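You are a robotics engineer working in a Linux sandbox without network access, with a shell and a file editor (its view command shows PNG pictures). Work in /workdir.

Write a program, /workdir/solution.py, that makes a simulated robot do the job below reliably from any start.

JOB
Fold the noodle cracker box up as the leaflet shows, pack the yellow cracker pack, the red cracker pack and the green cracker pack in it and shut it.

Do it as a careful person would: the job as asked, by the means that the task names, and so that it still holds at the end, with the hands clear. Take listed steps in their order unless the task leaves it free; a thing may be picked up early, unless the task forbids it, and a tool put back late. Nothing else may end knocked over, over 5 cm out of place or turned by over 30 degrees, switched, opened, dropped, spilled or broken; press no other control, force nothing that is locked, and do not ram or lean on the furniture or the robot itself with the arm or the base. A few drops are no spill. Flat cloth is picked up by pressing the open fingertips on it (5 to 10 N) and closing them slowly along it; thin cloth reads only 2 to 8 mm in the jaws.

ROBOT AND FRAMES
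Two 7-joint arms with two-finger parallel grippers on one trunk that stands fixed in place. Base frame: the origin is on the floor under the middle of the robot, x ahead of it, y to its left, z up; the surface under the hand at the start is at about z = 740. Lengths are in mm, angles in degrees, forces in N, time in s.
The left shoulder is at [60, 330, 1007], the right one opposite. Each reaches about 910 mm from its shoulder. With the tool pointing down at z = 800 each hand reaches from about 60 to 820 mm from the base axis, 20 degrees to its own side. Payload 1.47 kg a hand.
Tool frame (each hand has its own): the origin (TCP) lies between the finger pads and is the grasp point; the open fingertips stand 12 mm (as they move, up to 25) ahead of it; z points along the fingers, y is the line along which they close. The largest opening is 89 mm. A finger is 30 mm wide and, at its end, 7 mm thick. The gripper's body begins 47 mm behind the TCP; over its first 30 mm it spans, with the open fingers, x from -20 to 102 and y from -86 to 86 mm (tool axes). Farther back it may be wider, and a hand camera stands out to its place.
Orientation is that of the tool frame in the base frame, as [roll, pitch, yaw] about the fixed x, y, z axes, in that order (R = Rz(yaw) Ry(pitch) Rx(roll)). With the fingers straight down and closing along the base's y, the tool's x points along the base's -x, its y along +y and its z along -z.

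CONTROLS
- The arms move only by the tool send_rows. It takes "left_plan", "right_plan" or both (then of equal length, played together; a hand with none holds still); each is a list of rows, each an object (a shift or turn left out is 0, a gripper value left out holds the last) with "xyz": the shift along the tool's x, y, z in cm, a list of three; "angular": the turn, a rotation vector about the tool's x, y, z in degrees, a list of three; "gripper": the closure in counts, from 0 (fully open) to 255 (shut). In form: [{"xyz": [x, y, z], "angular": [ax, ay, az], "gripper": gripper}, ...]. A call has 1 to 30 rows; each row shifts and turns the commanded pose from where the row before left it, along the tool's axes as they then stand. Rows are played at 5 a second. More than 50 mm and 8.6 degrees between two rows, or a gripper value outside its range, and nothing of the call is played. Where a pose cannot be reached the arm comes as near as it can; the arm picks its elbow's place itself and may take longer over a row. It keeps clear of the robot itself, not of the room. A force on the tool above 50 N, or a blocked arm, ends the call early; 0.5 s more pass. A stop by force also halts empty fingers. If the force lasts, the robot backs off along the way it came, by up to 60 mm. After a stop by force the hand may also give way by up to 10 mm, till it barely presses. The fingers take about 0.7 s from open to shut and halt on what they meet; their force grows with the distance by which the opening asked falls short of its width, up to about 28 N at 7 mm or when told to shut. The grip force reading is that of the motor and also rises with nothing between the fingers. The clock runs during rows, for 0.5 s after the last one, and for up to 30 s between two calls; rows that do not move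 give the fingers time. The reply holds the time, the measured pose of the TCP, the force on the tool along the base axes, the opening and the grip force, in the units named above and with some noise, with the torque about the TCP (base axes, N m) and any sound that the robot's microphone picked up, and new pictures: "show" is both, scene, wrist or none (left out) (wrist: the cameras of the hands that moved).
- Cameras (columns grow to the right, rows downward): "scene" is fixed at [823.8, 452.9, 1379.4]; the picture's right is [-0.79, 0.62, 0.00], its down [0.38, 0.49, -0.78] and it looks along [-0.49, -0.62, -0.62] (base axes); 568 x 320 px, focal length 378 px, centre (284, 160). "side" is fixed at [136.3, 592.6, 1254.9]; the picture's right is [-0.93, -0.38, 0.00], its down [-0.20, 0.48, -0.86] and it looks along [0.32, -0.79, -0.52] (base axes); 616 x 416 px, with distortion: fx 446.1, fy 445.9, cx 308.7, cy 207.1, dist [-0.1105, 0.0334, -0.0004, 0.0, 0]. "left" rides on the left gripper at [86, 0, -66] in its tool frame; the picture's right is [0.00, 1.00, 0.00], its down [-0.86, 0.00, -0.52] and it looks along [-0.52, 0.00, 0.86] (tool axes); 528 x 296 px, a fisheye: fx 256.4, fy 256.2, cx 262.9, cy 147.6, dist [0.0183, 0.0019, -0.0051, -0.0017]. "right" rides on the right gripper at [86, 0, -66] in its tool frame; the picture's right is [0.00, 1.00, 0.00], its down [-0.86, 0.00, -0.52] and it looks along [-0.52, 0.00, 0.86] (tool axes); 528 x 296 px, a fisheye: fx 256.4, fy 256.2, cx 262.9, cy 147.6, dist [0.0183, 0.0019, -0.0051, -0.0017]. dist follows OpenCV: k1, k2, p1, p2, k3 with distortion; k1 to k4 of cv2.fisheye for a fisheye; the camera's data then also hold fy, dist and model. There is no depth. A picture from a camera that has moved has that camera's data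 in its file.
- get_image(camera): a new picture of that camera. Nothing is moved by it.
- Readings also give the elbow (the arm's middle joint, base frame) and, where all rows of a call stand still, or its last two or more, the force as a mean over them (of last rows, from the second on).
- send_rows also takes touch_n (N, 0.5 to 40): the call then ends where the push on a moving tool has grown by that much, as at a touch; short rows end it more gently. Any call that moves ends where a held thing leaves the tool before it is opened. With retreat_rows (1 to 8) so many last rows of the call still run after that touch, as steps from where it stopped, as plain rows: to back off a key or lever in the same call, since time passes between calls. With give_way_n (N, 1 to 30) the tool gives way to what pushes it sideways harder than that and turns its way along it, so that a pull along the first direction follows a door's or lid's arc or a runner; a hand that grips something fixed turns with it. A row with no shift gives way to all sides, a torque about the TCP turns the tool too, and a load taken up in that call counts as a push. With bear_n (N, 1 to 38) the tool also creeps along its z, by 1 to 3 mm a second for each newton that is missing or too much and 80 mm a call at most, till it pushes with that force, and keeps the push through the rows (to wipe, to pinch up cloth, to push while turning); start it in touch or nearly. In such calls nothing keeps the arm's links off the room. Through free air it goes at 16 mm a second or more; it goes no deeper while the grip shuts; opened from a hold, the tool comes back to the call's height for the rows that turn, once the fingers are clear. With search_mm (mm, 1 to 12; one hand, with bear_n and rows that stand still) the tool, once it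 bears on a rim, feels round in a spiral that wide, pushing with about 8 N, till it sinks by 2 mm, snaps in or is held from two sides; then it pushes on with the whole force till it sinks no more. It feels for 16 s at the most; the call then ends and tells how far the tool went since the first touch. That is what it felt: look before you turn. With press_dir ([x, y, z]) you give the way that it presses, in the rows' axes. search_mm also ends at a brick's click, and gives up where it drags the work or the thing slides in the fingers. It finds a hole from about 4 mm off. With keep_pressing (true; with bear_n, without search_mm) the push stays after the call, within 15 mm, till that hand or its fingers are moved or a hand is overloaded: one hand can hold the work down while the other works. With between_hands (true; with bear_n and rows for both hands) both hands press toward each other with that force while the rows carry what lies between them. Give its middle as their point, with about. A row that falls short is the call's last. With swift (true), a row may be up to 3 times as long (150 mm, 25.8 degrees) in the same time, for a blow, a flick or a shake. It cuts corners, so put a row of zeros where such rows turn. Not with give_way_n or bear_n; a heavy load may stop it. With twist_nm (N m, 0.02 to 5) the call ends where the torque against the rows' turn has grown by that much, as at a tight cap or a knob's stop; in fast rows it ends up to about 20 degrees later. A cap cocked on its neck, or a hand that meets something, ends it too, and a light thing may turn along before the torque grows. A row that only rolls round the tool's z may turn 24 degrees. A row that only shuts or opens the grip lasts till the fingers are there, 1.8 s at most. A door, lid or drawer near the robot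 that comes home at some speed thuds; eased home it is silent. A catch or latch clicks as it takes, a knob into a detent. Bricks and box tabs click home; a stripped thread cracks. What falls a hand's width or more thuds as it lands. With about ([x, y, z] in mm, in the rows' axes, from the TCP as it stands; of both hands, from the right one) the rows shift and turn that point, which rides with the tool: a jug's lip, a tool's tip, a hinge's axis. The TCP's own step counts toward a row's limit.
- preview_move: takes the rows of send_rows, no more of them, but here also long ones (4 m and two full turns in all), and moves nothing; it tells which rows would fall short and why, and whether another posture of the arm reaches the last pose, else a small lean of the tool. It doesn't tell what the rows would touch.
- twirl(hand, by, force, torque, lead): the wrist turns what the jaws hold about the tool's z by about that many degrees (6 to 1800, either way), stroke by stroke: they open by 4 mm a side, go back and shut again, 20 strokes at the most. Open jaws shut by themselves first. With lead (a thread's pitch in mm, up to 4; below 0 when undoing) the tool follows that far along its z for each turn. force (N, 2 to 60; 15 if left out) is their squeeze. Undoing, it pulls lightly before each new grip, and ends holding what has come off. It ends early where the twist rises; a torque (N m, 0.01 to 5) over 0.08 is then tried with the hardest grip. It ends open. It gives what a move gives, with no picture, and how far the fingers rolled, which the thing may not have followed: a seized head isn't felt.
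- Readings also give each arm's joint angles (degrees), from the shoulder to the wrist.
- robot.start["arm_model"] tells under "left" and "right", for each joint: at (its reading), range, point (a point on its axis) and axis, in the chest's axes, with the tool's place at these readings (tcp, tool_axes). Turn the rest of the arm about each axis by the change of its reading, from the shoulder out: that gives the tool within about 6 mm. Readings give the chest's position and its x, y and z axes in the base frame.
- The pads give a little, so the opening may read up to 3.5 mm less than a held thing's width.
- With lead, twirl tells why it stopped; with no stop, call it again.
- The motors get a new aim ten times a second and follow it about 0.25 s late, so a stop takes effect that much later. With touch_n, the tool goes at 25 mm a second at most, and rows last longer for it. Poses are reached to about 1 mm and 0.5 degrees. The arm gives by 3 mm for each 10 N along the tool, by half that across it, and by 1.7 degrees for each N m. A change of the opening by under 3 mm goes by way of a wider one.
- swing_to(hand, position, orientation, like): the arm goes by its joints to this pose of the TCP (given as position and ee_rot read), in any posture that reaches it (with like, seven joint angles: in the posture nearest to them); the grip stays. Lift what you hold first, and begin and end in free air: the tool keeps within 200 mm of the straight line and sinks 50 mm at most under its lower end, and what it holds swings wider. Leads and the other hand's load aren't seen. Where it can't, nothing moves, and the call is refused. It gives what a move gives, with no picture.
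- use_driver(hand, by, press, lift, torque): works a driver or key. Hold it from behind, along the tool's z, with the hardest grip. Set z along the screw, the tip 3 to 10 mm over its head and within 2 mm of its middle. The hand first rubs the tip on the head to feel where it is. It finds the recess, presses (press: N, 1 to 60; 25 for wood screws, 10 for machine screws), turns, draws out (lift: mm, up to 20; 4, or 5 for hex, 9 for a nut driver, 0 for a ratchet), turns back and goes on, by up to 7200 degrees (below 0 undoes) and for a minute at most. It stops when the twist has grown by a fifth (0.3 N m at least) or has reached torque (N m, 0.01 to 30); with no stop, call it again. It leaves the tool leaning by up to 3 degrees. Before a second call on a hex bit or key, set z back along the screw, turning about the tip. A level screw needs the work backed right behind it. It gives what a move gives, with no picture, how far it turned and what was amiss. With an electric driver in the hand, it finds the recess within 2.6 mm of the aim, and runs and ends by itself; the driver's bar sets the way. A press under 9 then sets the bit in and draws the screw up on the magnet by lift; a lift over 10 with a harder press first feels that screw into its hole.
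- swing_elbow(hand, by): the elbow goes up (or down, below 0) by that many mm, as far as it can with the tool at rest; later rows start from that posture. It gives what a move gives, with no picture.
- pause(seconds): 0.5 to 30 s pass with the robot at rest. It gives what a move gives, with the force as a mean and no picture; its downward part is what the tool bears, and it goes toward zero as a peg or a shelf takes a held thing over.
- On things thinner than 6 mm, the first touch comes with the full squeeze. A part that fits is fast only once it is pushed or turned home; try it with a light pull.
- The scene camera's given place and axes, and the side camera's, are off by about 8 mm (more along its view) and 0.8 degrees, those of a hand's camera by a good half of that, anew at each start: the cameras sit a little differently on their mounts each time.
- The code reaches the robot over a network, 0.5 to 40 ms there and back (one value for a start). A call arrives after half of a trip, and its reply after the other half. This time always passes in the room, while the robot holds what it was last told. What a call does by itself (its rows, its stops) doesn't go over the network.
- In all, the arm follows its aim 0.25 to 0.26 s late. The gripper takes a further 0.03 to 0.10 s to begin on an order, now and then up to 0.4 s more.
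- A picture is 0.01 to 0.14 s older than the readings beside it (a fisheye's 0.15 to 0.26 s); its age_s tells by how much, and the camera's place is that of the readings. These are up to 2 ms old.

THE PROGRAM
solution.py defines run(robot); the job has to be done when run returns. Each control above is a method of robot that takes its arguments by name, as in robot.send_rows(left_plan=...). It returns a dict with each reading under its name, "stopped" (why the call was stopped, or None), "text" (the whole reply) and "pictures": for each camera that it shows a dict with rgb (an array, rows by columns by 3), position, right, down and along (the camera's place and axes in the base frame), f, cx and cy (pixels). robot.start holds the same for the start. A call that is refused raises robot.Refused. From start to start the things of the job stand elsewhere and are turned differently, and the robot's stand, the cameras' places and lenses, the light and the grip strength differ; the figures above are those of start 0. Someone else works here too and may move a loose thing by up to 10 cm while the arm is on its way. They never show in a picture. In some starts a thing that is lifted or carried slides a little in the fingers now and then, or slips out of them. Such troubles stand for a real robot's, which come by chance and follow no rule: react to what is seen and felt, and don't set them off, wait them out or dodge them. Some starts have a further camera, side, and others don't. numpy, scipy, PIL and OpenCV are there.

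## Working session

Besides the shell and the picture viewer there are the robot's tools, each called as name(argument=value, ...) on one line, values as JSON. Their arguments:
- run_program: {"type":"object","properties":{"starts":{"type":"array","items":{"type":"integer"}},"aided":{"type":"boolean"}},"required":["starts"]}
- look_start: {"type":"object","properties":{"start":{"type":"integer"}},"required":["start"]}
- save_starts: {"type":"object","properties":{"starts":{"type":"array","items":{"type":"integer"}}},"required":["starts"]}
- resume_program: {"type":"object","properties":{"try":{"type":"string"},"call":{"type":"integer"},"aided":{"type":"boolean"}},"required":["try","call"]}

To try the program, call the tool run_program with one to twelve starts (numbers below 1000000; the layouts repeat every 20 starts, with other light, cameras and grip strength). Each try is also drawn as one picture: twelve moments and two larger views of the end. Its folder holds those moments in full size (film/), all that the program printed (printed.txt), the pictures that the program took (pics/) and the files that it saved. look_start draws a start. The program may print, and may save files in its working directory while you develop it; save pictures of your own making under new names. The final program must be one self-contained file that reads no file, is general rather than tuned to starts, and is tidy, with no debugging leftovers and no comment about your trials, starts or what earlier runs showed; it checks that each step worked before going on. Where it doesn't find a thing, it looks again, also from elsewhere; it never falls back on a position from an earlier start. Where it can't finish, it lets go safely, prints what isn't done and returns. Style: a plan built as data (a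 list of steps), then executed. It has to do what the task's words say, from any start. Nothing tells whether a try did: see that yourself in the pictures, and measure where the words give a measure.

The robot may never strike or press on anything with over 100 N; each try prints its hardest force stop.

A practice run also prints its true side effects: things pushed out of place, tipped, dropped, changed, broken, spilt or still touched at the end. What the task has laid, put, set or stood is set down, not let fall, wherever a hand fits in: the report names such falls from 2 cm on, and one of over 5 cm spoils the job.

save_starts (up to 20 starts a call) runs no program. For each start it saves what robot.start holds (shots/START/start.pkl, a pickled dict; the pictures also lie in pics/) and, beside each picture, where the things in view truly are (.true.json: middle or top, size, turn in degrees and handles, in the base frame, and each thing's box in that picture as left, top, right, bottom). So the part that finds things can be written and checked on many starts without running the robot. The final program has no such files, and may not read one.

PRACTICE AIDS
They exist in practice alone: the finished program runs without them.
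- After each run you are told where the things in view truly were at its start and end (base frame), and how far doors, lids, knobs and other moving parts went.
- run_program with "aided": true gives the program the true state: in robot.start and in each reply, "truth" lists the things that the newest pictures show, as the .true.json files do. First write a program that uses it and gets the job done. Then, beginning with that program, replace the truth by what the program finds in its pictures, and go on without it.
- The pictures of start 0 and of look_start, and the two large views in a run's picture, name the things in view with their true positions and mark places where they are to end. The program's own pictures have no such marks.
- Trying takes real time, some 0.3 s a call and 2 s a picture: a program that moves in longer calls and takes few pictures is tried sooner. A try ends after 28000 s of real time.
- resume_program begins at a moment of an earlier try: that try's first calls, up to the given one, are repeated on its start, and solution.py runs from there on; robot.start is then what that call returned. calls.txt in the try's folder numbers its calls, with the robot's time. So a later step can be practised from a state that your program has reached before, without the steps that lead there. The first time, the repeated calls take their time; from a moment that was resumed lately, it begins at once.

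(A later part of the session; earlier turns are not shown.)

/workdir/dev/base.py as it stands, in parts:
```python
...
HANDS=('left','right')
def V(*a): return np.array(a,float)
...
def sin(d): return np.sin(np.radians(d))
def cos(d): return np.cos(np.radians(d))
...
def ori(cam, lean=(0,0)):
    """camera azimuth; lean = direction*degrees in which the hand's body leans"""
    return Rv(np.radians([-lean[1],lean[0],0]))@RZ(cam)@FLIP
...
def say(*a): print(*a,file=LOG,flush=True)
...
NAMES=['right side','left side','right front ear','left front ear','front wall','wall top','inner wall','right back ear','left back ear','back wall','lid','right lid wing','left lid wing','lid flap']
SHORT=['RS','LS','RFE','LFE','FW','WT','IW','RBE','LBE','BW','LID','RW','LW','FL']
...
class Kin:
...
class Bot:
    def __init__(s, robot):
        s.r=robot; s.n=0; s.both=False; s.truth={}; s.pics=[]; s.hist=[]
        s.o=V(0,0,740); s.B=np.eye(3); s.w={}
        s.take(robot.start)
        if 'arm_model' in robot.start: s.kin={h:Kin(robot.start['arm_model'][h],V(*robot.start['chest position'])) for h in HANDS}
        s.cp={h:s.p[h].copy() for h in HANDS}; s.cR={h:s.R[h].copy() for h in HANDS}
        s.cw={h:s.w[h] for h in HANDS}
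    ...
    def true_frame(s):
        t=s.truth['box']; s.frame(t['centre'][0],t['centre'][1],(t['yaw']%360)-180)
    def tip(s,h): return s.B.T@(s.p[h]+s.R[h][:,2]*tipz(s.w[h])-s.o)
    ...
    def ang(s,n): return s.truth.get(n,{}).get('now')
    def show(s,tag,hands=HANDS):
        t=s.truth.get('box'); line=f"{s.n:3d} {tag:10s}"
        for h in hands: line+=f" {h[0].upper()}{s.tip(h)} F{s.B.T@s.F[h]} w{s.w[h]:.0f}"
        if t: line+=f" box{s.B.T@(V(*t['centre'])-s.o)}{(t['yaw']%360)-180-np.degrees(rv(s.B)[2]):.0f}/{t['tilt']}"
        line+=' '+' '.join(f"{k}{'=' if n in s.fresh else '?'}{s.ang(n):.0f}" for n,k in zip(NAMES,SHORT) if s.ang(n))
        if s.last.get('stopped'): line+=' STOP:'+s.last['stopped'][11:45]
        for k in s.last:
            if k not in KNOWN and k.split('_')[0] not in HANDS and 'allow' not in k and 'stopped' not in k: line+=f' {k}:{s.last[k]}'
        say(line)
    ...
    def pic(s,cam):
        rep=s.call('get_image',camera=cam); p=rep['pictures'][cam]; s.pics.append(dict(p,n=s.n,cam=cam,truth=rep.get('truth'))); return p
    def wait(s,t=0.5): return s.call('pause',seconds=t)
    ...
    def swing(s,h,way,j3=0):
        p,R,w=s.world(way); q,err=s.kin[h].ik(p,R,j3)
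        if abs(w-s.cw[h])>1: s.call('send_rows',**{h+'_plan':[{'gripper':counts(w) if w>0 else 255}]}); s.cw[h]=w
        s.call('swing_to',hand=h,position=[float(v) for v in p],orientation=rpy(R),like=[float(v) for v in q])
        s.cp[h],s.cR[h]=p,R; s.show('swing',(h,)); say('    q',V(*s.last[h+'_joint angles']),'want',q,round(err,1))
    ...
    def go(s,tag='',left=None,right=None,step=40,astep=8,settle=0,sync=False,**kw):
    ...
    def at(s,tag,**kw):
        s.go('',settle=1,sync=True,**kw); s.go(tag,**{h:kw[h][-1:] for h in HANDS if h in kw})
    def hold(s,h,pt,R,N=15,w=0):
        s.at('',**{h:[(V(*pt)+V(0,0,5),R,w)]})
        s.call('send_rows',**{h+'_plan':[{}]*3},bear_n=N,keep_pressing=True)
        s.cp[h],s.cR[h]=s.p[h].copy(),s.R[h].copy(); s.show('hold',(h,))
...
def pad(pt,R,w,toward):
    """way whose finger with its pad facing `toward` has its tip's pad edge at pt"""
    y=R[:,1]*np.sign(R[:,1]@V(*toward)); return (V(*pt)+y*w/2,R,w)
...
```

```bash
cd /workdir; d=$(ls -d runs/* | tail -1); tail -n +5 $d/log.txt
```

```text
  9 hold       L[60.6 58.1  2.4] F[-2.7  2.8  9.8] w0 box[ 0.9 -1.1  1. ]-0/0 
--- back
 14 table      L[60.9 57.7  2.4] F[-5.6  4.7 20.2] w0 R[-158.3  -30.    -0.2] F[0.4 0.2 0.4] w0 box[ 0.9 -1.1  1. ]-0/0  STOP:row 1 (right hand): the force on t
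 15 near-2     L[60.9 57.6  2.4] F[-4.8  5.  19.4] w0 R[-157.9  -29.7   -0.2] F[-0.8 -1.   2.4] w0 box[ 0.9 -1.1  1. ]-0/0 
 16 near-0     L[61.  57.6  2.4] F[-4.5  4.4 19.1] w0 R[-156.9  -29.2   -0.2] F[-0.5  0.7  1.9] w0 box[ 0.9 -1.1  1. ]-0/0 
 17 near1      L[61.  57.5  2.4] F[-4.7  4.5 19.2] w0 R[-154.8  -30.    -0.1] F[-0.3 -0.   0.5] w0 box[ 0.9 -1.1  1. ]-0/0 
 18 near2      L[61.  57.5  2.5] F[-4.1  4.4 19.4] w0 R[-154.6  -29.9   -0.1] F[-3.2  0.2  3.6] w0 box[ 0.9 -1.1  1. ]-0/0 
 19 near4      L[61.  57.5  2.5] F[-4.   4.5 18.7] w0 R[-154.7  -30.1   -0.2] F[-5.7  0.2  5.5] w0 box[ 0.9 -1.1  1. ]-0/0 
 20 arc2       L[61.4 57.3  2.5] F[-4.4  4.3 19.2] w0 R[-153.6  -30.9    0.2] F[-2.9 -0.2 -0. ] w0 box[ 1.9 -1.2  1. ]-0/0 RS=0
 21 arc4       L[61.9 57.2  2.5] F[-4.9  4.4 20.4] w0 R[-153.6  -30.9    1. ] F[-3.3 -0.8 -0.4] w0 box[ 1.9 -1.2  1. ]-0/0 RS=1
 22 arc7       L[62.1 57.1  2.6] F[-4.5  3.9 20.4] w0 R[-151.4  -30.     5.6] F[ 0.   0.3 -0. ] w0 box[ 1.9 -1.2  1. ]-0/0 RS=1
 23 arc12      L[62.1 57.1  2.6] F[-3.8  3.9 20.2] w0 R[-150.3  -29.     9.5] F[ 0.2  0.1 -0. ] w0 box[ 1.9 -1.2  1. ]-0/0 RS=1
 24 arc25      L[62.2 57.1  2.6] F[-4.3  4.  19.9] w0 R[-146.6  -30.2   20.3] F[ 0.5 -0.  -0.1] w0 box[ 1.8 -2.2  1. ]-0/0 RS=1
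--- side
 29 table      L[62.1 57.   2.9] F[-0.   1.5  1.5] w0 R[-165.7  -28.5    0.7] F[-0.7 -0.9  1.2] w0 box[ 1.8 -2.2  1. ]-0/0 RS=1 STOP:row 1 (right hand): the force on t stops so far:1, the hardest at 50 N
 30 near-2     L[62.2 56.9  2.9] F[-0.5  0.5  1.4] w0 R[-163.8  -30.1    0.6] F[-1.   0.2  3.1] w0 box[ 1.8 -2.2  1. ]-0/0 RS=1 stops so far:1, the hardest at 50 N
 31 near-0     L[62.2 56.9  2.9] F[-0.3  0.6  1.2] w0 R[-163.6  -30.     0.5] F[-1.6 -1.9  4.5] w0 box[ 1.8 -2.2  1. ]-0/0 RS=1 stops so far:1, the hardest at 50 N
 32 near1      L[62.4 56.8  2.9] F[0.2 0.7 1. ] w0 R[-161.   -30.5    0.6] F[-0.7 -0.3  0.7] w0 box[ 2.8 -2.3  2. ]-0/0 RS=1 stops so far:1, the hardest at 50 N
 33 near2      L[62.4 56.8  2.9] F[0.3 0.3 1. ] w0 R[-159.7  -30.5    0.7] F[-0.7  0.1  0.2] w0 box[ 4.8 -2.5  1. ]-0/0 RS=0 stops so far:1, the hardest at 50 N
 34 near4      L[62.3 56.8  2.9] F[0.2 0.2 1.5] w0 R[-158.1  -30.9    0.8] F[-0.5  0.   0.5] w0 box[ 5.8 -2.6  1. ]-0/0  stops so far:1, the hardest at 50 N
 35 arc2       L[62.3 56.8  2.9] F[-0.  -0.   1.2] w0 R[-158.3  -30.8    2.2] F[-0.3  0.1 -0.2] w0 box[ 5.8 -2.6  1. ]-0/0  stops so far:1, the hardest at 50 N
 36 arc4       L[62.3 56.8  2.9] F[-0.2  0.1  1.4] w0 R[-158.2  -31.     3.8] F[ 0.2  0.1 -0.1] w0 box[ 5.8 -2.6  1. ]-0/0  stops so far:1, the hardest at 50 N
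 37 arc7       L[62.3 56.8  2.9] F[-0.2  0.4  1.2] w0 R[-157.9  -30.3    5.7] F[ 0.1 -0.1 -0.2] w0 box[ 5.8 -2.6  1. ]-0/0  stops so far:1, the hardest at 50 N
 38 arc12      L[62.3 56.8  2.9] F[-0.3  0.   1.2] w0 R[-156.9  -29.6   10.3] F[-0.2  0.   0.3] w0 box[ 5.8 -2.6  1. ]-0/0  stops so far:1, the hardest at 50 N
 39 arc25      L[62.3 56.8  2.9] F[0.1 0.1 1.5] w0 R[-153.   -30.2   21.6] F[ 0.1 -0.1  0.3] w0 box[ 5.8 -2.6  1. ]-0/0  stops so far:1, the hardest at 50 N
--- pad
 44 table      L[62.3 56.9  3. ] F[-0.3  0.3  0. ] w0 R[-132.   -29.1    2.6] F[-1.2 -0.2  3.1] w30 box[ 6.8 -2.7  2. ]-0/0  STOP:row 1 (right hand): the force on t stops so far:1, the hardest at 50 N
 45 near-2     L[61.9 56.7  3. ] F[-0.3 -0.1  0.1] w0 R[-131.2  -29.2    2.8] F[-4.1 -1.4  9.6] w31 box[ 6.8 -2.7  2. ]-0/0  stops so far:1, the hardest at 50 N
 46 near-0     L[61.9 56.7  3. ] F[ 0.2 -0.1  0.1] w0 R[-130.9  -29.1    2.6] F[-7.2 -3.7 14.5] w32 box[ 6.8 -2.7  2. ]-0/0  stops so far:1, the hardest at 50 N
 47 near1      L[61.9 56.7  3. ] F[ 0.2  0.3 -0.2] w0 R[-130.7  -29.3    2.6] F[-9.3 -3.2 17.2] w32 box[ 6.8 -2.7  2. ]-0/0  stops so far:1, the hardest at 50 N
 48 near2      L[61.8 56.7  3.1] F[-0.1 -0.3 -0.1] w0 R[-130.3  -29.1    2.5] F[-11.5  -6.5  22.3] w32 box[ 6.8 -2.7  2. ]-0/0  stops so far:1, the hardest at 50 N
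 49 near4      L[62.  56.7  3. ] F[0.1 0.1 0. ] w0 R[-126.9  -28.7    2.5] F[-5.  -1.8 10.3] w31 box[ 6.8 -2.7  2. ]-0/0  stops so far:1, the hardest at 50 N
 50 arc2       L[62.2 56.7  2.9] F[ 0.1 -0.  -0. ] w0 R[-124.6  -29.8    3.6] F[-0.4  0.3  0.6] w30 box[ 9.7 -3.   2. ]-0/0  stops so far:1, the hardest at 50 N
 51 arc4       L[62.1 56.7  2.9] F[-0.3  0.   0.3] w0 R[-124.5  -29.6    4.6] F[-0.1  0.2 -0.1] w30 box[ 9.7 -3.   2. ]-0/0  stops so far:1, the hardest at 50 N
 52 arc7       L[62.1 56.7  2.9] F[-0.1 -0.1  0.1] w0 R[-124.3  -29.6    7.5] F[0.2 0.1 0.2] w30 box[ 9.7 -3.   2. ]-0/0  stops so far:1, the hardest at 50 N
 53 arc12      L[62.1 56.7  2.9] F[-0.5  0.1  0.2] w0 R[-124.5  -29.4   11.4] F[-0.2  0.  -0.1] w30 box[ 9.7 -3.   2. ]-0/0  stops so far:1, the hardest at 50 N
 54 arc25      L[62.1 56.7  2.9] F[ 0.1 -0.   0.2] w0 R[-120.2  -29.3   22.1] F[-0.   0.2  0. ] w30 box[ 9.7 -3.   2. ]-0/0  stops so far:1, the hardest at 50 N
--- pad
 59 table      L[62.1 56.7  2.9] F[-1.   0.  -1.1] w0 R[-107.7  -31.     2. ] F[0.2 0.4 1.1] w70 box[ 9.7 -3.   1. ]-0/0  STOP:row 1 (right hand): the force on t stops so far:1, the hardest at 50 N
 60 near-2     L[62.  56.8  2.9] F[ 0.   0.2 -0.1] w0 R[-107.3  -30.7    2.5] F[-2.4 -1.1  5.6] w71 box[ 9.7 -3.   1. ]-0/0  stops so far:1, the hardest at 50 N
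 61 near-0     L[62.  56.7  2.9] F[ 0.1  0.2 -0.1] w0 R[-107.1  -30.8    2.3] F[-3.8 -0.2  6.7] w72 box[ 9.7 -3.   1. ]-0/0  stops so far:1, the hardest at 50 N
 62 near1      L[62.  56.7  3. ] F[-0.2 -0.6 -0.2] w0 R[-106.1  -30.3    2. ] F[-4.8 -2.5  8.8] w72 box[ 9.7 -3.   1. ]-0/0  stops so far:1, the hardest at 50 N
 63 near2      L[62.  56.7  3. ] F[ 0.1 -0.2 -0. ] w0 R[-104.2  -30.2    2.3] F[-4.2 -1.4  8.7] w72 box[ 9.7 -3.   1. ]-0/0  stops so far:1, the hardest at 50 N
 64 near4      L[62.  56.7  2.9] F[-0.3 -0.1  0.1] w0 R[-102.3  -29.9    2.2] F[-3.6 -1.   7.4] w72 box[10.7 -3.1  2. ]-0/0  stops so far:1, the hardest at 50 N
 65 arc2       L[62.1 56.7  2.9] F[-0.1 -0.4  0. ] w0 R[-101.   -29.9    2.8] F[-0.6 -0.  -0.1] w70 box[13.7 -3.5  2. ]-0/0  stops so far:1, the hardest at 50 N
 66 arc4       L[62.1 56.7  2.9] F[-0.2  0.2  0. ] w0 R[-100.9  -30.2    4.5] F[-0.   0.  -0.2] w70 box[13.7 -3.5  2. ]-0/0  stops so far:1, the hardest at 50 N
 67 arc7       L[62.1 56.7  2.9] F[-0.1 -0.1  0. ] w0 R[-99.8 -30.    6.2] F[-0.1  0.2 -0.2] w70 box[13.7 -3.5  2. ]-0/0  stops so far:1, the hardest at 50 N
 68 arc12      L[62.1 56.7  2.9] F[-0.   0.1  0. ] w0 R[-99.7 -29.8  11.6] F[-0.4 -0.3 -0.3] w70 box[13.7 -3.5  2. ]-0/0  stops so far:1, the hardest at 50 N
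 69 arc25      L[62.1 56.7  2.9] F[-0.  0.  0.] w0 R[-96.5 -29.7  22. ] F[ 0.1 -0.2  0.2] w70 box[13.7 -3.5  2. ]-0/0  stops so far:1, the hardest at 50 N
```

```bash
cd /workdir; python3 -c "
import pickle,numpy as np
h=pickle.load(open('runs/011_start2/log.pkl','rb'))['hist']
for i in range(24,28):
    r=h[i]
    print(i+1,r['clock'],r['stopped'],r['right_position'],r['right_ee_rot'],r['right_wrist_force'],r['left_wrist_force'],r['right_joint angles'],r['right_elbow'],[ (k,r[k]) for k in r if 'hand' in k or 'sound' in k])
print(h[8]['text'][-600:])
"
```

```text
25 40.9 None [266.5, -120.6, 804.4] [-179.9, -3.0, 6.0] [0.1, 0.0, 0.2] [-3.3, 3.9, 20.1] [32.5, -17.0, 15.6, 165.8, 5.6, 28.4, 36.7] [20.8, -338.1, 1302.2] []
26 41.6 None [267.3, -119.6, 804.4] [-179.9, -2.9, 5.9] [0.3, -0.3, -0.5] [-4.1, 3.5, 20.0] [32.4, -16.7, 15.7, 165.6, 5.5, 28.4, 36.9] [18.9, -334.5, 1304.3] []
27 42.5 None [267.2, -120.2, 770.6] [-179.9, -2.9, 5.9] [0.2, 0.5, 0.7] [-5.0, 3.8, 20.9] [29.9, -8.2, 17.4, 166.4, 1.9, 19.2, 39.6] [57.9, -313.4, 1303.5] []
28 43.2 None [266.2, -118.9, 770.4] [179.7, -3.3, 5.9] [0.1, -0.8, 0.8] [-4.0, 2.7, 19.8] [29.6, -8.2, 18.2, 166.4, 0.5, 19.1, 41.3] [58.5, -310.9, 1303.6] []
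.8
left_joint angles: [34.5, 30.2, 4.2, 111.6, -4.1, 37.9, 137.3]
left_elbow: [218.1, 217.6, 1233.3]
right_position: [362.7, -150.3, 1214.9]
right_ee_rot: [179.9, 10.0, 5.9]
right_wrist_force: [0.0, 0.0, 0.1]
right_mean force: [-0.16, 0.04, 0.16]
right_torque: [0.0, 0.04, -0.03]
right_grip_width: 0.0
right_grip_force: 18.6
right_joint angles: [29.6, -8.8, -1.7, 83.4, 3.8, 114.6, 23.4]
right_elbow: [65.7, -329.7, 1304.8]
left joints allow a turn about the tool's z of: [350.0, -80.0]
chest position: [-0.4, 0.0, 1006.9]
chest axes: [[1.0, 0.0, 0.0004], [0.0, 1.0, -0.0001], [-0.0004, 0.0001, 1.0]]
```

```bash
cd /workdir; cat > dev/e3.py <<'EOF'
def main(b):
    b.true_frame()
    L=ori(90)
    b.swing('left',((0,250,300),ori(0),0)); b.swing('right',((-100,-70,380),ori(0),0))
    b.go('',right=[((-80,-70,450),ori(0,(10,0)),0)]); b.pic('right')
    b.hold('left',(50,60,3),L,25); b.wait(1)
    for name,R,W,off,push in [('back',ori(-90),0,5,6),('back',ori(-90),0,5,6),('back',ori(-90,(-5,0)),0,5,6),('side',ori(0,(-3,0)),0,13,6),('pad',ori(-90,(-3,0)),70,-2,7)]:
        say('---',name)
        P=lambda x,z:[pad((x-off,10,z),R,W,(1,0,0))]
        e=-150+(b.B.T@(V(*b.truth['box']['centre'])-b.o))[0]
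        b.at('',right=P(e-4,15))
        b.at('',right=P(e-3,4))
        b.go('table',right=P(e-3,-3),touch_n=2,step=0.7)
        z=b.tip('right')[2]-P(0,0)[0][0][2]+0.1; x=e+push
        b.go(f'near',right=P(e,z),step=1,settle=2)
        b.go(f'near',right=P(x,z),step=1,settle=2)
        for a in (1.5,3,5,8,14,25):
            b.go(f'arc{a}',right=P(x+48.3*(1-cos(a))+0.5,z+48.3*sin(a)),step=1,settle=2)
        if b.ang('right side')>10: break
    else: return
    b.both=True
    for a in (35,45,55):
        b.go(f'arc{a}',right=P(x+48.3*(1-cos(a)),z+48.3*sin(a)),step=2,settle=3)
    b.both=False
    b.go('back',right=P(-160,30),settle=3)
    b.go('',right=P(-160,70))
    R=ori(-90); T=lambda x,z:[((x,-20,z),R,0)]
    b.go('',right=T(-165,70))
    for x,z in [(-108,30),(-100,30),(-90,30),(-80,25),(-70,18)]:
        b.go('',right=T(-165,8))
        b.go(f'push',right=T(-140,10)+T(-120,28)+T(x,z),step=5,settle=3)
        b.go('off',right=T(-120,35)+T(-165,30),step=10,settle=3)
        b.wait(5); b.show('later',())
EOF
cat dev/base.py dev/e3.py > solution.py
```

```text
(no output)
```

run_program(starts=[2], aided=true)

```text
start 2: the program ran to its end; ended at 203 s after 101 calls; force stops 1, the hardest at 50 N; side effects: gift box is still touched; picture: runs/012_start2/film.png
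truly, at the start (base frame, mm): noodle cracker box middle [431.0, -72.0, 741.0], turned -174.0 degrees; yellow cracker pack middle [332.0, 180.0, 750.0], turned -6.0 degrees; noodle cracker box inside top [431.0, -73.0, 743.0], turned -174.0 degrees; red cracker pack middle [356.0, 298.0, 750.0], turned -158.0 degrees; green cracker pack middle [537.0, 257.0, 750.0], turned 62.0 degrees; noodle cracker box back wall middle [443.0, -182.0, 741.0], turned to -0.0 degrees (shut 90.0, open 0.0); noodle cracker box left side middle [556.0, -58.0, 741.0], turned to 0.0 degrees (shut 90.0, open 0.0); noodle cracker box left back ear middle [567.0, -168.0, 741.0], turned to 0.0 degrees (shut 90.0, open 0.0); noodle cracker box right side middle [306.0, -85.0, 741.0], turned to 0.0 degrees (shut 90.0, open 0.0); noodle cracker box right back ear middle [318.0, -195.0, 741.0], turned to 0.0 degrees (shut 90.0, open 0.0); noodle cracker box front wall middle [419.0, 38.0, 741.0], turned to -0.0 degrees (shut 90.0, open 0.0); bamboo slat middle [405.0, 392.0, 756.0], turned 0.0 degrees; noodle cracker box lid middle [454.0, -287.0, 741.0], turned to 0.0 degrees (shut 90.0, open 0.0); bamboo slat middle [405.0, 446.0, 756.0], turned 0.0 degrees; noodle cracker box wall top middle [416.0, 66.0, 741.0], turned to -0.0 degrees (shut 90.0, open 0.0); box leaflet middle [712.0, -77.0, 873.0], turned -93.0 degrees
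truly, at the end (base frame, mm): noodle cracker box middle [456.0, -75.0, 741.0], turned -174.0 degrees; yellow cracker pack middle [332.0, 180.0, 750.0], turned -6.0 degrees; noodle cracker box inside top [456.0, -77.0, 743.0], turned -174.0 degrees; red cracker pack middle [356.0, 298.0, 750.0], turned -158.0 degrees; green cracker pack middle [537.0, 257.0, 750.0], turned 62.0 degrees; noodle cracker box front wall middle [443.0, 35.0, 742.0], turned to 0.0 degrees (shut 90.0, open 0.0); noodle cracker box right side middle [333.0, -89.0, 752.0], turned to 26.5 degrees (shut 90.0, open 0.0); noodle cracker box wall top middle [440.0, 62.0, 742.0], turned to -0.0 degrees (shut 90.0, open 0.0); noodle cracker box left front ear middle [568.0, 51.0, 742.0], turned to 0.1 degrees (shut 90.0, open 0.0); noodle cracker box left side middle [580.0, -61.0, 742.0], turned to 0.1 degrees (shut 90.0, open 0.0); noodle cracker box inner wall middle [437.0, 89.0, 742.0], turned to -0.0 degrees (shut 90.0, open 0.0); noodle cracker box right back ear middle [346.0, -199.0, 752.0], turned to 0.1 degrees (shut 90.0, open 0.0); noodle cracker box right front ear middle [321.0, 23.0, 752.0], turned to 0.1 degrees (shut 90.0, open 0.0); noodle cracker box back wall middle [468.0, -185.0, 741.0], turned to -0.0 degrees (shut 90.0, open 0.0); noodle cracker box left back ear middle [593.0, -171.0, 742.0], turned to 0.0 degrees (shut 90.0, open 0.0); noodle cracker box right lid wing middle [365.0, -306.0, 742.0], turned to 0.0 degrees (shut 90.0, open 0.0)
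truly, parts that move: noodle cracker box back wall turns from 90 (shut) to 0 (open) degrees: -0 at the start, -0 to -0 on the way, -0 at the end; noodle cracker box left side turns from 90 (shut) to 0 (open) degrees: 0 at the start, 0 to 0.1 on the way, 0.1 at the end; noodle cracker box left back ear turns from 90 (shut) to 0 (open) degrees: 0 at the start, 0 to 0 on the way, 0 at the end; noodle cracker box right side turns from 90 (shut) to 0 (open) degrees: 0 at the start, -0.1 to 57.4 on the way, 26.5 at the end; noodle cracker box right back ear turns from 90 (shut) to 0 (open) degrees: 0 at the start, 0 to 0.1 on the way, 0.1 at the end; noodle cracker box front wall turns from 90 (shut) to 0 (open) degrees: -0 at the start, -0 to 0.1 on the way, 0 at the end; noodle cracker box lid turns from 90 (shut) to 0 (open) degrees: 0 at the start, 0 to 0 on the way, 0 at the end; noodle cracker box wall top turns from 90 (shut) to 0 (open) degrees: -0 at the start, -0 to -0 on the way, -0 at the end
```

```bash
cd /workdir; d=$(ls -d runs/* | tail -1); tail -n +5 $d/log.txt
```

```text
  9 hold       L[51.  57.1  2.6] F[-2.8  3.  10.5] w0 box[ 0.9 -1.1  1. ]-0/0 
--- back
 15 table      R[-157.5   10.6   -0. ] F[ 0.2  0.6 -1. ] w0 box[ 1.9 -1.2  1. ]-0/0  STOP:row 8 (right hand): the force on t
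 16 near       R[-154.7   10.7    0.1] F[-0.1  0.  -0.6] w0 box[ 1.9 -1.2  1. ]-0/0 
 17 near       R[-149.3   11.4    2.4] F[-4.9 -0.7  8.8] w0 box[ 1.9 -1.2  1. ]-0/0 RS=-0 RFE=0 RBE=0
 18 arc1.5     R[-147.5   10.8    2.9] F[-1.   1.   2.5] w0 box[ 1.9 -1.2  1. ]-0/0 RFE=0 RBE=0
 19 arc3       R[-147.4   10.8    2.9] F[-0.6  1.4  2.7] w0 box[ 1.9 -1.2  1. ]-0/0 RFE=0 RBE=0
 20 arc5       R[-147.2   10.     4.1] F[-0.  -0.1 -0.1] w0 box[ 1.9 -1.2  1. ]-0/0 RFE=0 RBE=0
 21 arc8       R[-147.2    9.3    6.4] F[ 0.1 -0.2  0. ] w0 box[ 1.9 -1.2  1. ]-0/0 RFE=0 RBE=0
 22 arc14      R[-146.4   10.2   10.2] F[ 0.2 -0.  -0.1] w0 box[ 1.8 -2.2  1. ]-0/0 RFE=0 RBE=0
 23 arc25      R[-143.4   10.8   19.7] F[ 0.1 -0.1  0.2] w0 box[ 1.8 -2.2  1. ]-0/0 RFE=0 RBE=0
--- back
 28 table      R[-156.2   10.7   -0. ] F[ 0.8 -0.4  0.1] w0 box[ 1.8 -2.2  1. ]-0/0 RFE=0 RBE=0 STOP:row 7 (right hand): the force on t
 29 near       R[-152.5    9.9    1.7] F[-1.1  0.3  3.7] w0 box[ 1.8 -2.2  1. ]-0/0 RFE=0 RBE=0
 30 near       R[-147.5   11.1    2.4] F[-5.5 -0.9  9.2] w0 box[ 1.8 -2.2  1. ]-0/0 RS=-0 RFE=0 RBE=0
 31 arc1.5     R[-146.5   11.2    2.6] F[-3.6 -0.1  6.6] w0 box[ 1.8 -2.2  1. ]-0/0 RS=-0 RFE=0 RBE=0
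 32 arc3       R[-146.2   11.1    2.7] F[-1.6  0.6  3.1] w0 box[ 1.8 -2.2  1. ]-0/0 RFE=0 RBE=0
 33 arc5       R[-145.5   10.     4.2] F[ 0.1 -0.1 -0.1] w0 box[ 1.8 -2.2  1. ]-0/0 RFE=0 RBE=0
 34 arc8       R[-145.2    9.4    6. ] F[-0.  -0.4  0.2] w0 box[ 1.8 -2.2  1. ]-0/0 RFE=0 RBE=0
 35 arc14      R[-144.4   10.2   11.2] F[-0.  -0.   0.2] w0 box[ 1.8 -2.2  1. ]-0/0 RFE=0 RBE=0
 36 arc25      R[-141.     9.9   20.4] F[0.1 0.1 0.1] w0 box[ 1.8 -2.2  1. ]-0/0 RFE=0 RBE=0
--- back
 41 table      R[-157.6   10.4    0.2] F[ 0.  -0.5  0.3] w0 box[ 2.8 -2.3  1. ]-0/0 RFE=0 RBE=0 STOP:row 9 (right hand): the force on t
 42 near       R[-152.    10.     0.2] F[-2.2 -0.8  4.4] w0 box[ 2.8 -2.3  1. ]-0/0 RFE=0 RBE=0
 43 near       R[-148.1   10.6    2.2] F[-7.3 -1.2 12.9] w0 box[ 2.8 -2.3  1. ]-0/0 RS=-0 RFE=0 RBE=0
 44 arc1.5     R[-146.    10.5    2.4] F[-4.5  0.7  8.2] w0 box[ 2.8 -2.3  1. ]-0/0 RS=-0 RFE=0 RBE=0
 45 arc3       R[-145.2   10.1    2.7] F[-1.2  0.4  3.6] w0 box[ 2.8 -2.3  1. ]-0/0 RFE=0 RBE=0
 46 arc5       R[-144.8    9.3    3.1] F[0.  0.1 0.5] w0 box[ 2.8 -2.3  1. ]-0/0 RFE=0 RBE=0
 47 arc8       R[-145.     9.6    6.2] F[0.3 0.  0.3] w0 box[ 2.8 -2.3  1. ]-0/0 RFE=0 RBE=0
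 48 arc14      R[-144.     9.4   11.2] F[-0.1 -0.   0.1] w0 box[ 2.8 -2.3  1. ]-0/0 RFE=0 RBE=0
 49 arc25      R[-140.8    9.    18.8] F[ 0.   0.3 -0.2] w0 box[ 2.8 -2.3  1. ]-0/0 RFE=0 RBE=0
--- side
 54 table      R[-162.3   10.1    0.8] F[ 0.7  0.1 -0.2] w0 box[ 2.8 -2.3  1. ]-0/0 RFE=0 RBE=0 STOP:row 7 (right hand): the force on t
 55 near       R[-161.7    9.3    0.6] F[-4.1  0.1  3.3] w0 box[ 2.8 -2.3  1. ]-0/0 RFE=0 RBE=0
 56 near       R[-159.8    8.6    0.3] F[-14.3  -0.7   9.8] w0 box[ 4.8 -2.5  1. ]-0/0 RS=-0 RFE=0 RBE=0
 57 arc1.5     R[-159.2    8.4    0.6] F[-11.9  -1.    6.9] w0 box[ 4.8 -2.5  1. ]-0/0 RFE=0 RBE=0
 58 arc3       R[-159.     8.     0.4] F[-9.5 -0.2  0.7] w0 box[ 5.7 -3.6  1. ]-0/0 RFE=0 RBE=0
 59 arc5       R[-158.7    7.9    0.9] F[-8.5 -0.6 -0.5] w0 box[ 5.7 -3.6  1. ]-0/0 RS=1 RFE=0 RBE=0
 60 arc8       R[-158.3    7.7    3.6] F[-6.2 -1.3 -1. ] w0 box[ 5.7 -3.6  1. ]-0/0 RS=4 RFE=0 RBE=0
 61 arc14      R[-157.3    7.1    8.6] F[-6.9 -0.9 -2.4] w0 box[ 5.7 -3.6  1. ]1/0 RS=10 RFE=0 RBE=0
 62 arc25      R[-148.8   10.4   20.1] F[-0.1 -0.1 -0.1] w0 box[ 6.6 -3.7  1. ]1/0 RFE=0 FW=0 RBE=0
--- pad
 67 table      R[-109.9    9.7    2.1] F[0.1 0.2 0.5] w70 box[ 6.6 -3.7  1. ]1/0 RFE=0 FW=0 RBE=0 STOP:row 6 (right hand): the force on t
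 68 near       R[-107.7   10.2    2.4] F[-3.7  1.3  1.4] w71 box[ 6.6 -3.7  1. ]1/0 RS=0 RFE=0 FW=0 RBE=0
 69 near       R[-106.4   10.     1.7] F[-13.3  -0.6   5.9] w72 box[ 6.6 -3.7  1. ]1/0 RFE=0 FW=0 RBE=0
 70 arc1.5     R[-106.3    9.7    1.8] F[-13.2  -0.4   4.1] w72 box[ 7.6 -3.8  1. ]1/0 RFE=0 FW=0 RBE=0
 71 arc3       R[-106.1    9.5    1.7] F[-13.2  -0.1   3.1] w72 box[ 7.6 -3.8  1. ]1/0 RFE=0 FW=0 RBE=0
 72 arc5       R[-106.     8.6    1.9] F[-1.3 -2.8  1.7] w71 box[ 8.6 -3.9  1. ]1/0 RS=1 RFE=0 FW=0 RBE=0 STOP:row 3 (right hand): the held thing
 73 arc8       R[-104.6    8.3    6.6] F[-9.5 -1.2 -1.4] w72 box[ 8.6 -3.9  1. ]1/0 RS=7 RFE=0 FW=0 RBE=0
 74 arc14      R[-103.7    7.9   10. ] F[-10.2  -1.6  -2.1] w72 box[ 8.5 -4.9  1. ]1/0 RS=11 RFE=0 FW=0 RBE=0
 75 arc25      R[-100.8    8.    18.7] F[-11.2  -3.2  -0.9] w72 box[ 8.5 -4.9  1. ]1/0 RS=22 RFE=0 FW=0 RBE=0
 76 arc35      L[58.1 54.3  2.6] F[ 2.9  1.3 24.2] w0 R[-96.    8.2  27.4] F[-11.4  -2.5   1.8] w73 box[ 9.5 -5.   1. ]1/0 RS=34 RFE=0 FW=0 RBE=0
 77 arc45      L[58.1 54.3  2.6] F[ 3.4  1.4 24.4] w0 R[-90.3   8.6  34.8] F[-10.3  -2.8   3.8] w73 box[ 9.5 -5.   1. ]1/0 RS=45 RFE=0 FW=0 RBE=0
 78 arc55      L[58.2 54.3  2.6] F[ 3.3  1.1 24.4] w0 R[-82.1   8.7  41.1] F[-8.5 -3.4  4.7] w72 box[ 9.5 -5.   1. ]1/0 RS=57 RFE=0 FW=0 RBE=0
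 79 back       R[-122.2   10.2   29.3] F[-0.2 -0.  -0.3] w70 box[ 9.5 -5.   1. ]1/0 RS=26 RFE=0 FW=0 RBE=0
 83 push       R[-142.   -22.5   13.2] F[-0.4  0.2 -0.5] w0 box[15.6 -4.7  1. ]2/0 RS=26 LS=0 RFE=0 LFE=0 FW=0 RBE=0 RW=0 STOP:row 10 (left hand): the force on t stops so far:1, the hardest at 50 N
 84 off        R[-164.6  -21.1   30.1] F[-0.1  0.2 -0.3] w0 box[17.6 -4.9  2. ]2/0 RS=27 LS=0 RFE=0 LFE=0 FW=0 RBE=0 RW=0 stops so far:1, the hardest at 50 N
 85 later      box[17.6 -4.9  2. ]2/0 RS=27 LS=0 RFE=0 LFE=0 FW=0 RBE=0 RW=0 stops so far:1, the hardest at 50 N
 87 push       R[-100.   -19.5   30.2] F[0.  0.  0.1] w0 box[23.6 -5.5  1. ]1/0 RS=26 LS=0 RFE=0 LFE=0 FW=0 RBE=0 RW=0 stops so far:1, the hardest at 50 N
 88 off        R[-164.1  -19.9   31.3] F[0.  0.  0.2] w0 box[23.6 -5.5  1. ]1/0 RS=26 LS=0 RFE=0 LFE=0 FW=0 RBE=0 RW=0 stops so far:1, the hardest at 50 N
 89 later      box[23.6 -5.5  1. ]1/0 RS=26 LS=0 RFE=0 LFE=0 FW=0 RBE=0 RW=0 stops so far:1, the hardest at 50 N
 91 push       R[-88.8 -19.9  30.4] F[-0.1  0.  -0.1] w0 box[23.6 -5.5  1. ]1/0 RS=26 LS=0 RFE=0 LFE=0 FW=0 RBE=0 RW=0 stops so far:1, the hardest at 50 N
 92 off        R[-163.6  -20.1   30.4] F[-0.1 -0.  -0.1] w0 box[23.6 -5.5  1. ]1/0 RS=26 LS=0 RFE=0 LFE=0 FW=0 RBE=0 RW=0 stops so far:1, the hardest at 50 N
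 93 later      box[23.6 -5.5  1. ]1/0 RS=26 LS=0 RFE=0 LFE=0 FW=0 RBE=0 RW=0 stops so far:1, the hardest at 50 N
 95 push       R[-80.4 -19.9  25.5] F[-0.2  0.2  0.4] w0 box[23.6 -5.5  1. ]1/0 RS=26 LS=0 RFE=0 LFE=0 FW=0 RBE=0 stops so far:1, the hardest at 50 N
 96 off        R[-165.4  -21.1   31.5] F[-0.3 -0.  -0.1] w0 box[23.6 -5.5  1. ]1/0 RS=26 LS=0 RFE=0 LFE=0 FW=0 RBE=0 stops so far:1, the hardest at 50 N
 97 later      box[23.6 -5.5  1. ]1/0 RS=26 LS=0 RFE=0 LFE=0 FW=0 RBE=0 stops so far:1, the hardest at 50 N
 99 push       R[-70.5 -20.3  17.7] F[0.5 0.  0. ] w0 box[23.6 -5.5  1. ]-0/0 RS=26 LS=0 RFE=0 LFE=0 FW=0 RBE=0 stops so far:1, the hardest at 50 N
100 off        R[-165.3  -20.7   30. ] F[ 0.2 -0.2 -0. ] w0 box[24.5 -5.6  1. ]-0/0 RS=26 LS=0 RFE=0 LFE=0 FW=0 RBE=0 stops so far:1, the hardest at 50 N
101 later      box[24.5 -5.6  1. ]-0/0 RS=26 LS=0 RFE=0 LFE=0 RBE=0 stops so far:1, the hardest at 50 N
```

```bash
cd /workdir
ls -l --time-style=full-iso runs/012_start2 | cut -c30-; python3 - <<'EOF'
s=open('dev/base.py').read()
s=s.replace("        if 'arm_model' in robot.start: s.kin={h:Kin(robot.start['arm_model'][h],V(*robot.start['chest position'])) for h in HANDS}",
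"        st=robot.start if 'arm_model' in robot.start else pickle.load(open('/workdir/shots/2/start.pkl','rb'))\n        s.kin={h:Kin(st['arm_model'][h],V(*st['chest position'])) for h in HANDS}")
s=s.replace("for n,k in zip(NAMES,SHORT) if s.ang(n))","for n,k in zip(NAMES,SHORT) if abs(s.ang(n) or 0)>0.6)").replace("and 'stopped' not in k:","and 'stop' not in k:")
open('dev/base.py','w').write(s)
EOF
cat > dev/e3.py <<'EOF'
def main(b):
    say(list(b.r.start))
    b.true_frame()
    R=ori(-90,(-3,0)); W=70
    P=lambda x,z:[pad((x,10,z),R,W,(1,0,0))]
    b.go('',left=[(b.tip('left')+V(0,0,10),ori(90),0)])
    b.hold('left',(70,60,3),ori(90),15); b.wait(1)
    for th in (75,90,105,120,135,150,165):
        a=b.ang('right side'); r=49
        ways=P(-104-r*cos(a),r*sin(a)-8) if a<55 else P(-115-r*cos(min(a,90)),30)
        for t in range(int(a)+5,56,8): ways+=P(-101-r*cos(t),r*sin(t)-8)
        if th<=90: ways+=P(-101.5-48.3*cos(th),32)
        else: ways+=P(-100,32)+P(-101.5-40*cos(th),1.5+40*sin(th)+1.5)
        b.go(f'push{th}',right=ways,step=6,settle=3)
        b.go('off',right=P(-105,35)+P(-155,30),step=15)
    b.wait(5); b.show('later',())
    b.wait(10); b.show('later',())
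    b.pic('right')
EOF
cat dev/base.py dev/e3.py > solution.py
```

```text
024 1970-01-01 00:00:00.000000000 +0000 calls.txt
096 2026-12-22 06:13:57.304853949 +0000 film
935 1970-01-01 00:00:00.000000000 +0000 film.png
936 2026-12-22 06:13:28.362764268 +0000 log.pkl
835 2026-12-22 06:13:28.359352565 +0000 log.txt
096 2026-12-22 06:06:38.626729022 +0000 pics
  0 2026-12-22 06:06:18.550887413 +0000 printed.txt
464 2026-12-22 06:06:18.044234720 +0000 solution.py
```

resume_program(try="012_start2", call=79, aided=true)

```text
start 2: the program ran to its end; ended at 201 s after 22 calls; force stops 0; side effects: gift box is still touched; picture: runs/013_start2/film.png
truly, at the start (base frame, mm): noodle cracker box middle [431.0, -72.0, 741.0], turned -174.0 degrees; yellow cracker pack middle [332.0, 180.0, 750.0], turned -6.0 degrees; noodle cracker box inside top [431.0, -73.0, 743.0], turned -174.0 degrees; red cracker pack middle [356.0, 298.0, 750.0], turned -158.0 degrees; green cracker pack middle [537.0, 257.0, 750.0], turned 62.0 degrees; noodle cracker box back wall middle [443.0, -182.0, 741.0], turned to -0.0 degrees (shut 90.0, open 0.0); noodle cracker box left side middle [556.0, -58.0, 741.0], turned to 0.0 degrees (shut 90.0, open 0.0); noodle cracker box left back ear middle [567.0, -168.0, 741.0], turned to 0.0 degrees (shut 90.0, open 0.0); noodle cracker box right side middle [306.0, -85.0, 741.0], turned to 0.0 degrees (shut 90.0, open 0.0); noodle cracker box right back ear middle [318.0, -195.0, 741.0], turned to 0.0 degrees (shut 90.0, open 0.0); noodle cracker box front wall middle [419.0, 38.0, 741.0], turned to -0.0 degrees (shut 90.0, open 0.0); bamboo slat middle [405.0, 392.0, 756.0], turned 0.0 degrees; noodle cracker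 box lid middle [454.0, -287.0, 741.0], turned to 0.0 degrees (shut 90.0, open 0.0); bamboo slat middle [405.0, 446.0, 756.0], turned 0.0 degrees; noodle cracker box wall top middle [416.0, 66.0, 741.0], turned to -0.0 degrees (shut 90.0, open 0.0); box leaflet middle [712.0, -77.0, 873.0], turned -93.0 degrees
truly, at the end (base frame, mm): noodle cracker box middle [456.0, -70.0, 741.0], turned -176.0 degrees; yellow cracker pack middle [332.0, 180.0, 750.0], turned -6.0 degrees; noodle cracker box inside top [456.0, -72.0, 743.0], turned -176.0 degrees; red cracker pack middle [356.0, 298.0, 750.0], turned -158.0 degrees; green cracker pack middle [537.0, 257.0, 750.0], turned 62.0 degrees; noodle cracker box right side middle [333.0, -80.0, 752.0], turned to 25.7 degrees (shut 90.0, open 0.0); noodle cracker box front wall middle [447.0, 40.0, 742.0], turned to 0.0 degrees (shut 90.0, open 0.0); noodle cracker box left front ear middle [572.0, 52.0, 742.0], turned to 0.0 degrees (shut 90.0, open 0.0); noodle cracker box left side middle [581.0, -60.0, 742.0], turned to 0.2 degrees (shut 90.0, open 0.0); noodle cracker box wall top middle [445.0, 68.0, 742.0], turned to -0.0 degrees (shut 90.0, open 0.0); noodle cracker box right back ear middle [341.0, -189.0, 752.0], turned to 0.1 degrees (shut 90.0, open 0.0); noodle cracker box right front ear middle [324.0, 33.0, 752.0], turned to 0.1 degrees (shut 90.0, open 0.0); noodle cracker box inner wall middle [443.0, 94.0, 742.0], turned to -0.0 degrees (shut 90.0, open 0.0); noodle cracker box back wall middle [464.0, -181.0, 741.0], turned to 0.0 degrees (shut 90.0, open 0.0); noodle cracker box left back ear middle [589.0, -170.0, 742.0], turned to 0.0 degrees (shut 90.0, open 0.0); box leaflet middle [713.0, -77.0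, 873.0], turned -93.0 degrees
truly, parts that move: noodle cracker box back wall turns from 90 (shut) to 0 (open) degrees: -0 at the start, -0 to -0 on the way, 0 at the end; noodle cracker box left side turns from 90 (shut) to 0 (open) degrees: 0 at the start, 0 to 0.2 on the way, 0.2 at the end; noodle cracker box left back ear turns from 90 (shut) to 0 (open) degrees: 0 at the start, 0 to 0 on the way, 0 at the end; noodle cracker box right side turns from 90 (shut) to 0 (open) degrees: 0 at the start, -0.1 to 57.4 on the way, 25.7 at the end; noodle cracker box right back ear turns from 90 (shut) to 0 (open) degrees: 0 at the start, 0 to 0.1 on the way, 0.1 at the end; noodle cracker box front wall turns from 90 (shut) to 0 (open) degrees: -0 at the start, -0 to 0.1 on the way, 0 at the end; noodle cracker box lid turns from 90 (shut) to 0 (open) degrees: 0 at the start, 0 to 0 on the way, 0 at the end; noodle cracker box wall top turns from 90 (shut) to 0 (open) degrees: -0 at the start, -0 to -0 on the way, -0 at the end
```

```bash
cd /workdir; d=$(ls -d runs/* | tail -1); cat $d/log.txt
```

```text
['stopped', 'text', 'clock', 'left_position', 'left_ee_rot', 'left_wrist_force', 'left_mean force', 'left_still pressing with', 'left_torque', 'left_grip_width', 'left_grip_force', 'left_joint angles', 'left_elbow', 'right_position', 'right_ee_rot', 'right_wrist_force', 'right_mean force', 'right_torque', 'right_grip_width', 'right_grip_force', 'right_joint angles', 'right_elbow', "right joints allow a turn about the tool's z of", 'chest position', 'chest axes', 'truth', 'pictures', 'arm_model']
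  4 hold       L[69.9 61.1  2.4] F[-6.5 -0.5 14.7] w0 box[13.5  3.4  1. ]-2/0 RS=26
  6 push75     R[-79.3   9.6  34.6] F[-0.3 -0.1  0.1] w70 box[13.5  3.4  1. ]-2/0 RS=26
  7 off        R[-120.5    9.3   31.6] F[-0.8  0.3  0.8] w70 box[13.5  3.4  1. ]-2/0 RS=26
  8 push90     R[-66.6   9.6  32.9] F[0.3 0.3 0. ] w70 box[14.5  3.3  1. ]-2/0 RS=26
  9 off        R[-119.8    9.5   31.2] F[-0.1 -0.4  0.3] w70 box[14.5  3.3  1. ]-2/0 RS=26
 10 push105    R[-55.4  10.4  44.1] F[0.1 0.3 0. ] w70 box[14.5  3.3  1. ]-2/0 RS=26
 11 off        R[-119.6   10.1   32.9] F[ 0.1 -0.6  0.3] w70 box[14.5  3.3  1. ]-2/0 RS=26
 12 push120    R[-46.2   9.6  39.5] F[-0.   0.1 -0. ] w70 box[14.5  3.3  1. ]-2/0 RS=26
 13 off        R[-118.6   11.1   32.4] F[-0.4 -1.1 -1. ] w70 box[14.6  4.2  1. ]-2/0 RS=26
 14 push135    R[-36.6   9.7  34.5] F[-0.1  0.  -0.2] w70 box[14.6  4.2  1. ]-2/0 RS=26
 15 off        R[-118.2    9.7   32.4] F[ 0.2  0.3 -1.3] w70 box[14.6  4.2  1. ]-2/0 RS=26
 16 push150    R[-29.8   9.8  25.4] F[ 0.1 -0.4  0.2] w70 box[14.6  4.2  1. ]-3/0 RS=26
 17 off        R[-117.5   11.3   33. ] F[-0.6  0.4  0.4] w70 box[14.6  4.2  1. ]-3/0 RS=26
 18 push165    R[-24.9   9.5  16.5] F[ 0.  -0.2 -0.1] w70 box[14.6  4.2  1. ]-3/0 RS=26
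 19 off        R[-116.9   10.    33.3] F[ 0.3 -0.3  0.6] w70 box[14.6  4.2  1. ]-3/0 RS=26
 20 later      box[14.6  4.2  1. ]-3/0 RS=26
 21 later      box[15.6  4.1  1. ]-3/0 RS=26
```

```bash
cd /workdir; cat > dev/e3.py <<'EOF'
def main(b):
    b.true_frame()
    R=ori(-90,(-3,0)); W=70
    P=lambda x,z:[pad((x,10,z),R,W,(1,0,0))]
    for th in (75,90,105,120,135,150,165):
        b.true_frame()
        a=b.ang('right side'); r=47
        ways=P(-106-r*cos(a),r*sin(a)-8) if a<55 else P(-115-r*cos(min(a,90)),30)
        for t in range(int(a),56,8): ways+=P(-102-r*cos(t),r*sin(t)-8)
        if th<=90: ways+=P(-102.5-48.3*cos(th),32)
        else: ways+=P(-100,32)+P(-101.5-40*cos(th),1.5+40*sin(th)+1.5)
        b.go(f'push{th}',right=ways,step=8,settle=2)
        b.go('off',right=P(-105,35)+P(-155,30),step=20)
    b.wait(5); b.show('later',())
    b.wait(10); b.show('later')
    b.pic('right')
EOF
cat dev/base.py dev/e3.py > solution.py
```

```text
(no output)
```

resume_program(try="012_start2", call=79, aided=true)

```text
start 2: the program ran to its end; ended at 182 s after 17 calls; force stops 0; side effects: gift box is still touched; picture: runs/014_start2/film.png
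truly, at the start (base frame, mm): noodle cracker box middle [431.0, -72.0, 741.0], turned -174.0 degrees; yellow cracker pack middle [332.0, 180.0, 750.0], turned -6.0 degrees; noodle cracker box inside top [431.0, -73.0, 743.0], turned -174.0 degrees; red cracker pack middle [356.0, 298.0, 750.0], turned -158.0 degrees; green cracker pack middle [537.0, 257.0, 750.0], turned 62.0 degrees; noodle cracker box back wall middle [443.0, -182.0, 741.0], turned to -0.0 degrees (shut 90.0, open 0.0); noodle cracker box left side middle [556.0, -58.0, 741.0], turned to 0.0 degrees (shut 90.0, open 0.0); noodle cracker box left back ear middle [567.0, -168.0, 741.0], turned to 0.0 degrees (shut 90.0, open 0.0); noodle cracker box right side middle [306.0, -85.0, 741.0], turned to 0.0 degrees (shut 90.0, open 0.0); noodle cracker box right back ear middle [318.0, -195.0, 741.0], turned to 0.0 degrees (shut 90.0, open 0.0); noodle cracker box front wall middle [419.0, 38.0, 741.0], turned to -0.0 degrees (shut 90.0, open 0.0); bamboo slat middle [405.0, 392.0, 756.0], turned 0.0 degrees; noodle cracker box lid middle [454.0, -287.0, 741.0], turned to 0.0 degrees (shut 90.0, open 0.0); bamboo slat middle [405.0, 446.0, 756.0], turned 0.0 degrees; noodle cracker box wall top middle [416.0, 66.0, 741.0], turned to -0.0 degrees (shut 90.0, open 0.0); box leaflet middle [712.0, -77.0, 873.0], turned -93.0 degrees
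truly, at the end (base frame, mm): noodle cracker box middle [443.0, -75.0, 741.0], turned -172.0 degrees; yellow cracker pack middle [332.0, 180.0, 750.0], turned -6.0 degrees; noodle cracker box inside top [443.0, -77.0, 743.0], turned -172.0 degrees; red cracker pack middle [356.0, 298.0, 750.0], turned -158.0 degrees; green cracker pack middle [537.0, 257.0, 750.0], turned 62.0 degrees; noodle cracker box right side middle [338.0, -89.0, 765.0], turned to 79.1 degrees (shut 90.0, open 0.0); noodle cracker box front wall middle [428.0, 34.0, 742.0], turned to 0.1 degrees (shut 90.0, open 0.0); noodle cracker box wall top middle [425.0, 62.0, 742.0], turned to -0.0 degrees (shut 90.0, open 0.0); noodle cracker box left front ear middle [553.0, 53.0, 742.0], turned to 0.1 degrees (shut 90.0, open 0.0); noodle cracker box left side middle [568.0, -59.0, 742.0], turned to 0.1 degrees (shut 90.0, open 0.0); noodle cracker box right front ear middle [318.0, 21.0, 764.0], turned to -9.9 degrees (shut 90.0, open 0.0); noodle cracker box inner wall middle [421.0, 88.0, 742.0], turned to -0.0 degrees (shut 90.0, open 0.0); noodle cracker box right back ear middle [348.0, -199.0, 764.0], turned to -9.9 degrees (shut 90.0, open 0.0); noodle cracker box back wall middle [458.0, -185.0, 742.0], turned to 0.0 degrees (shut 90.0, open 0.0); noodle cracker box left back ear middle [582.0, -168.0, 742.0], turned to 0.0 degrees (shut 90.0, open 0.0); noodle cracker box right lid wing middle [357.0, -308.0, 742.0], turned to 0.0 degrees (shut 90.0, open 0.0)
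truly, parts that move: noodle cracker box back wall turns from 90 (shut) to 0 (open) degrees: -0 at the start, -0 to -0 on the way, 0 at the end; noodle cracker box left side turns from 90 (shut) to 0 (open) degrees: 0 at the start, 0 to 0.1 on the way, 0.1 at the end; noodle cracker box left back ear turns from 90 (shut) to 0 (open) degrees: 0 at the start, 0 to 0 on the way, 0 at the end; noodle cracker box right side turns from 90 (shut) to 0 (open) degrees: 0 at the start, 0 to 147.3 on the way, 79.1 at the end; noodle cracker box right back ear turns from 90 (shut) to 0 (open) degrees: 0 at the start, -28.6 to 0.1 on the way, -9.9 at the end; noodle cracker box front wall turns from 90 (shut) to 0 (open) degrees: -0 at the start, -0 to 0.1 on the way, 0.1 at the end; noodle cracker box lid turns from 90 (shut) to 0 (open) degrees: 0 at the start, 0 to 0 on the way, -0 at the end; noodle cracker box wall top turns from 90 (shut) to 0 (open) degrees: -0 at the start, -0 to -0 on the way, -0 at the end
```

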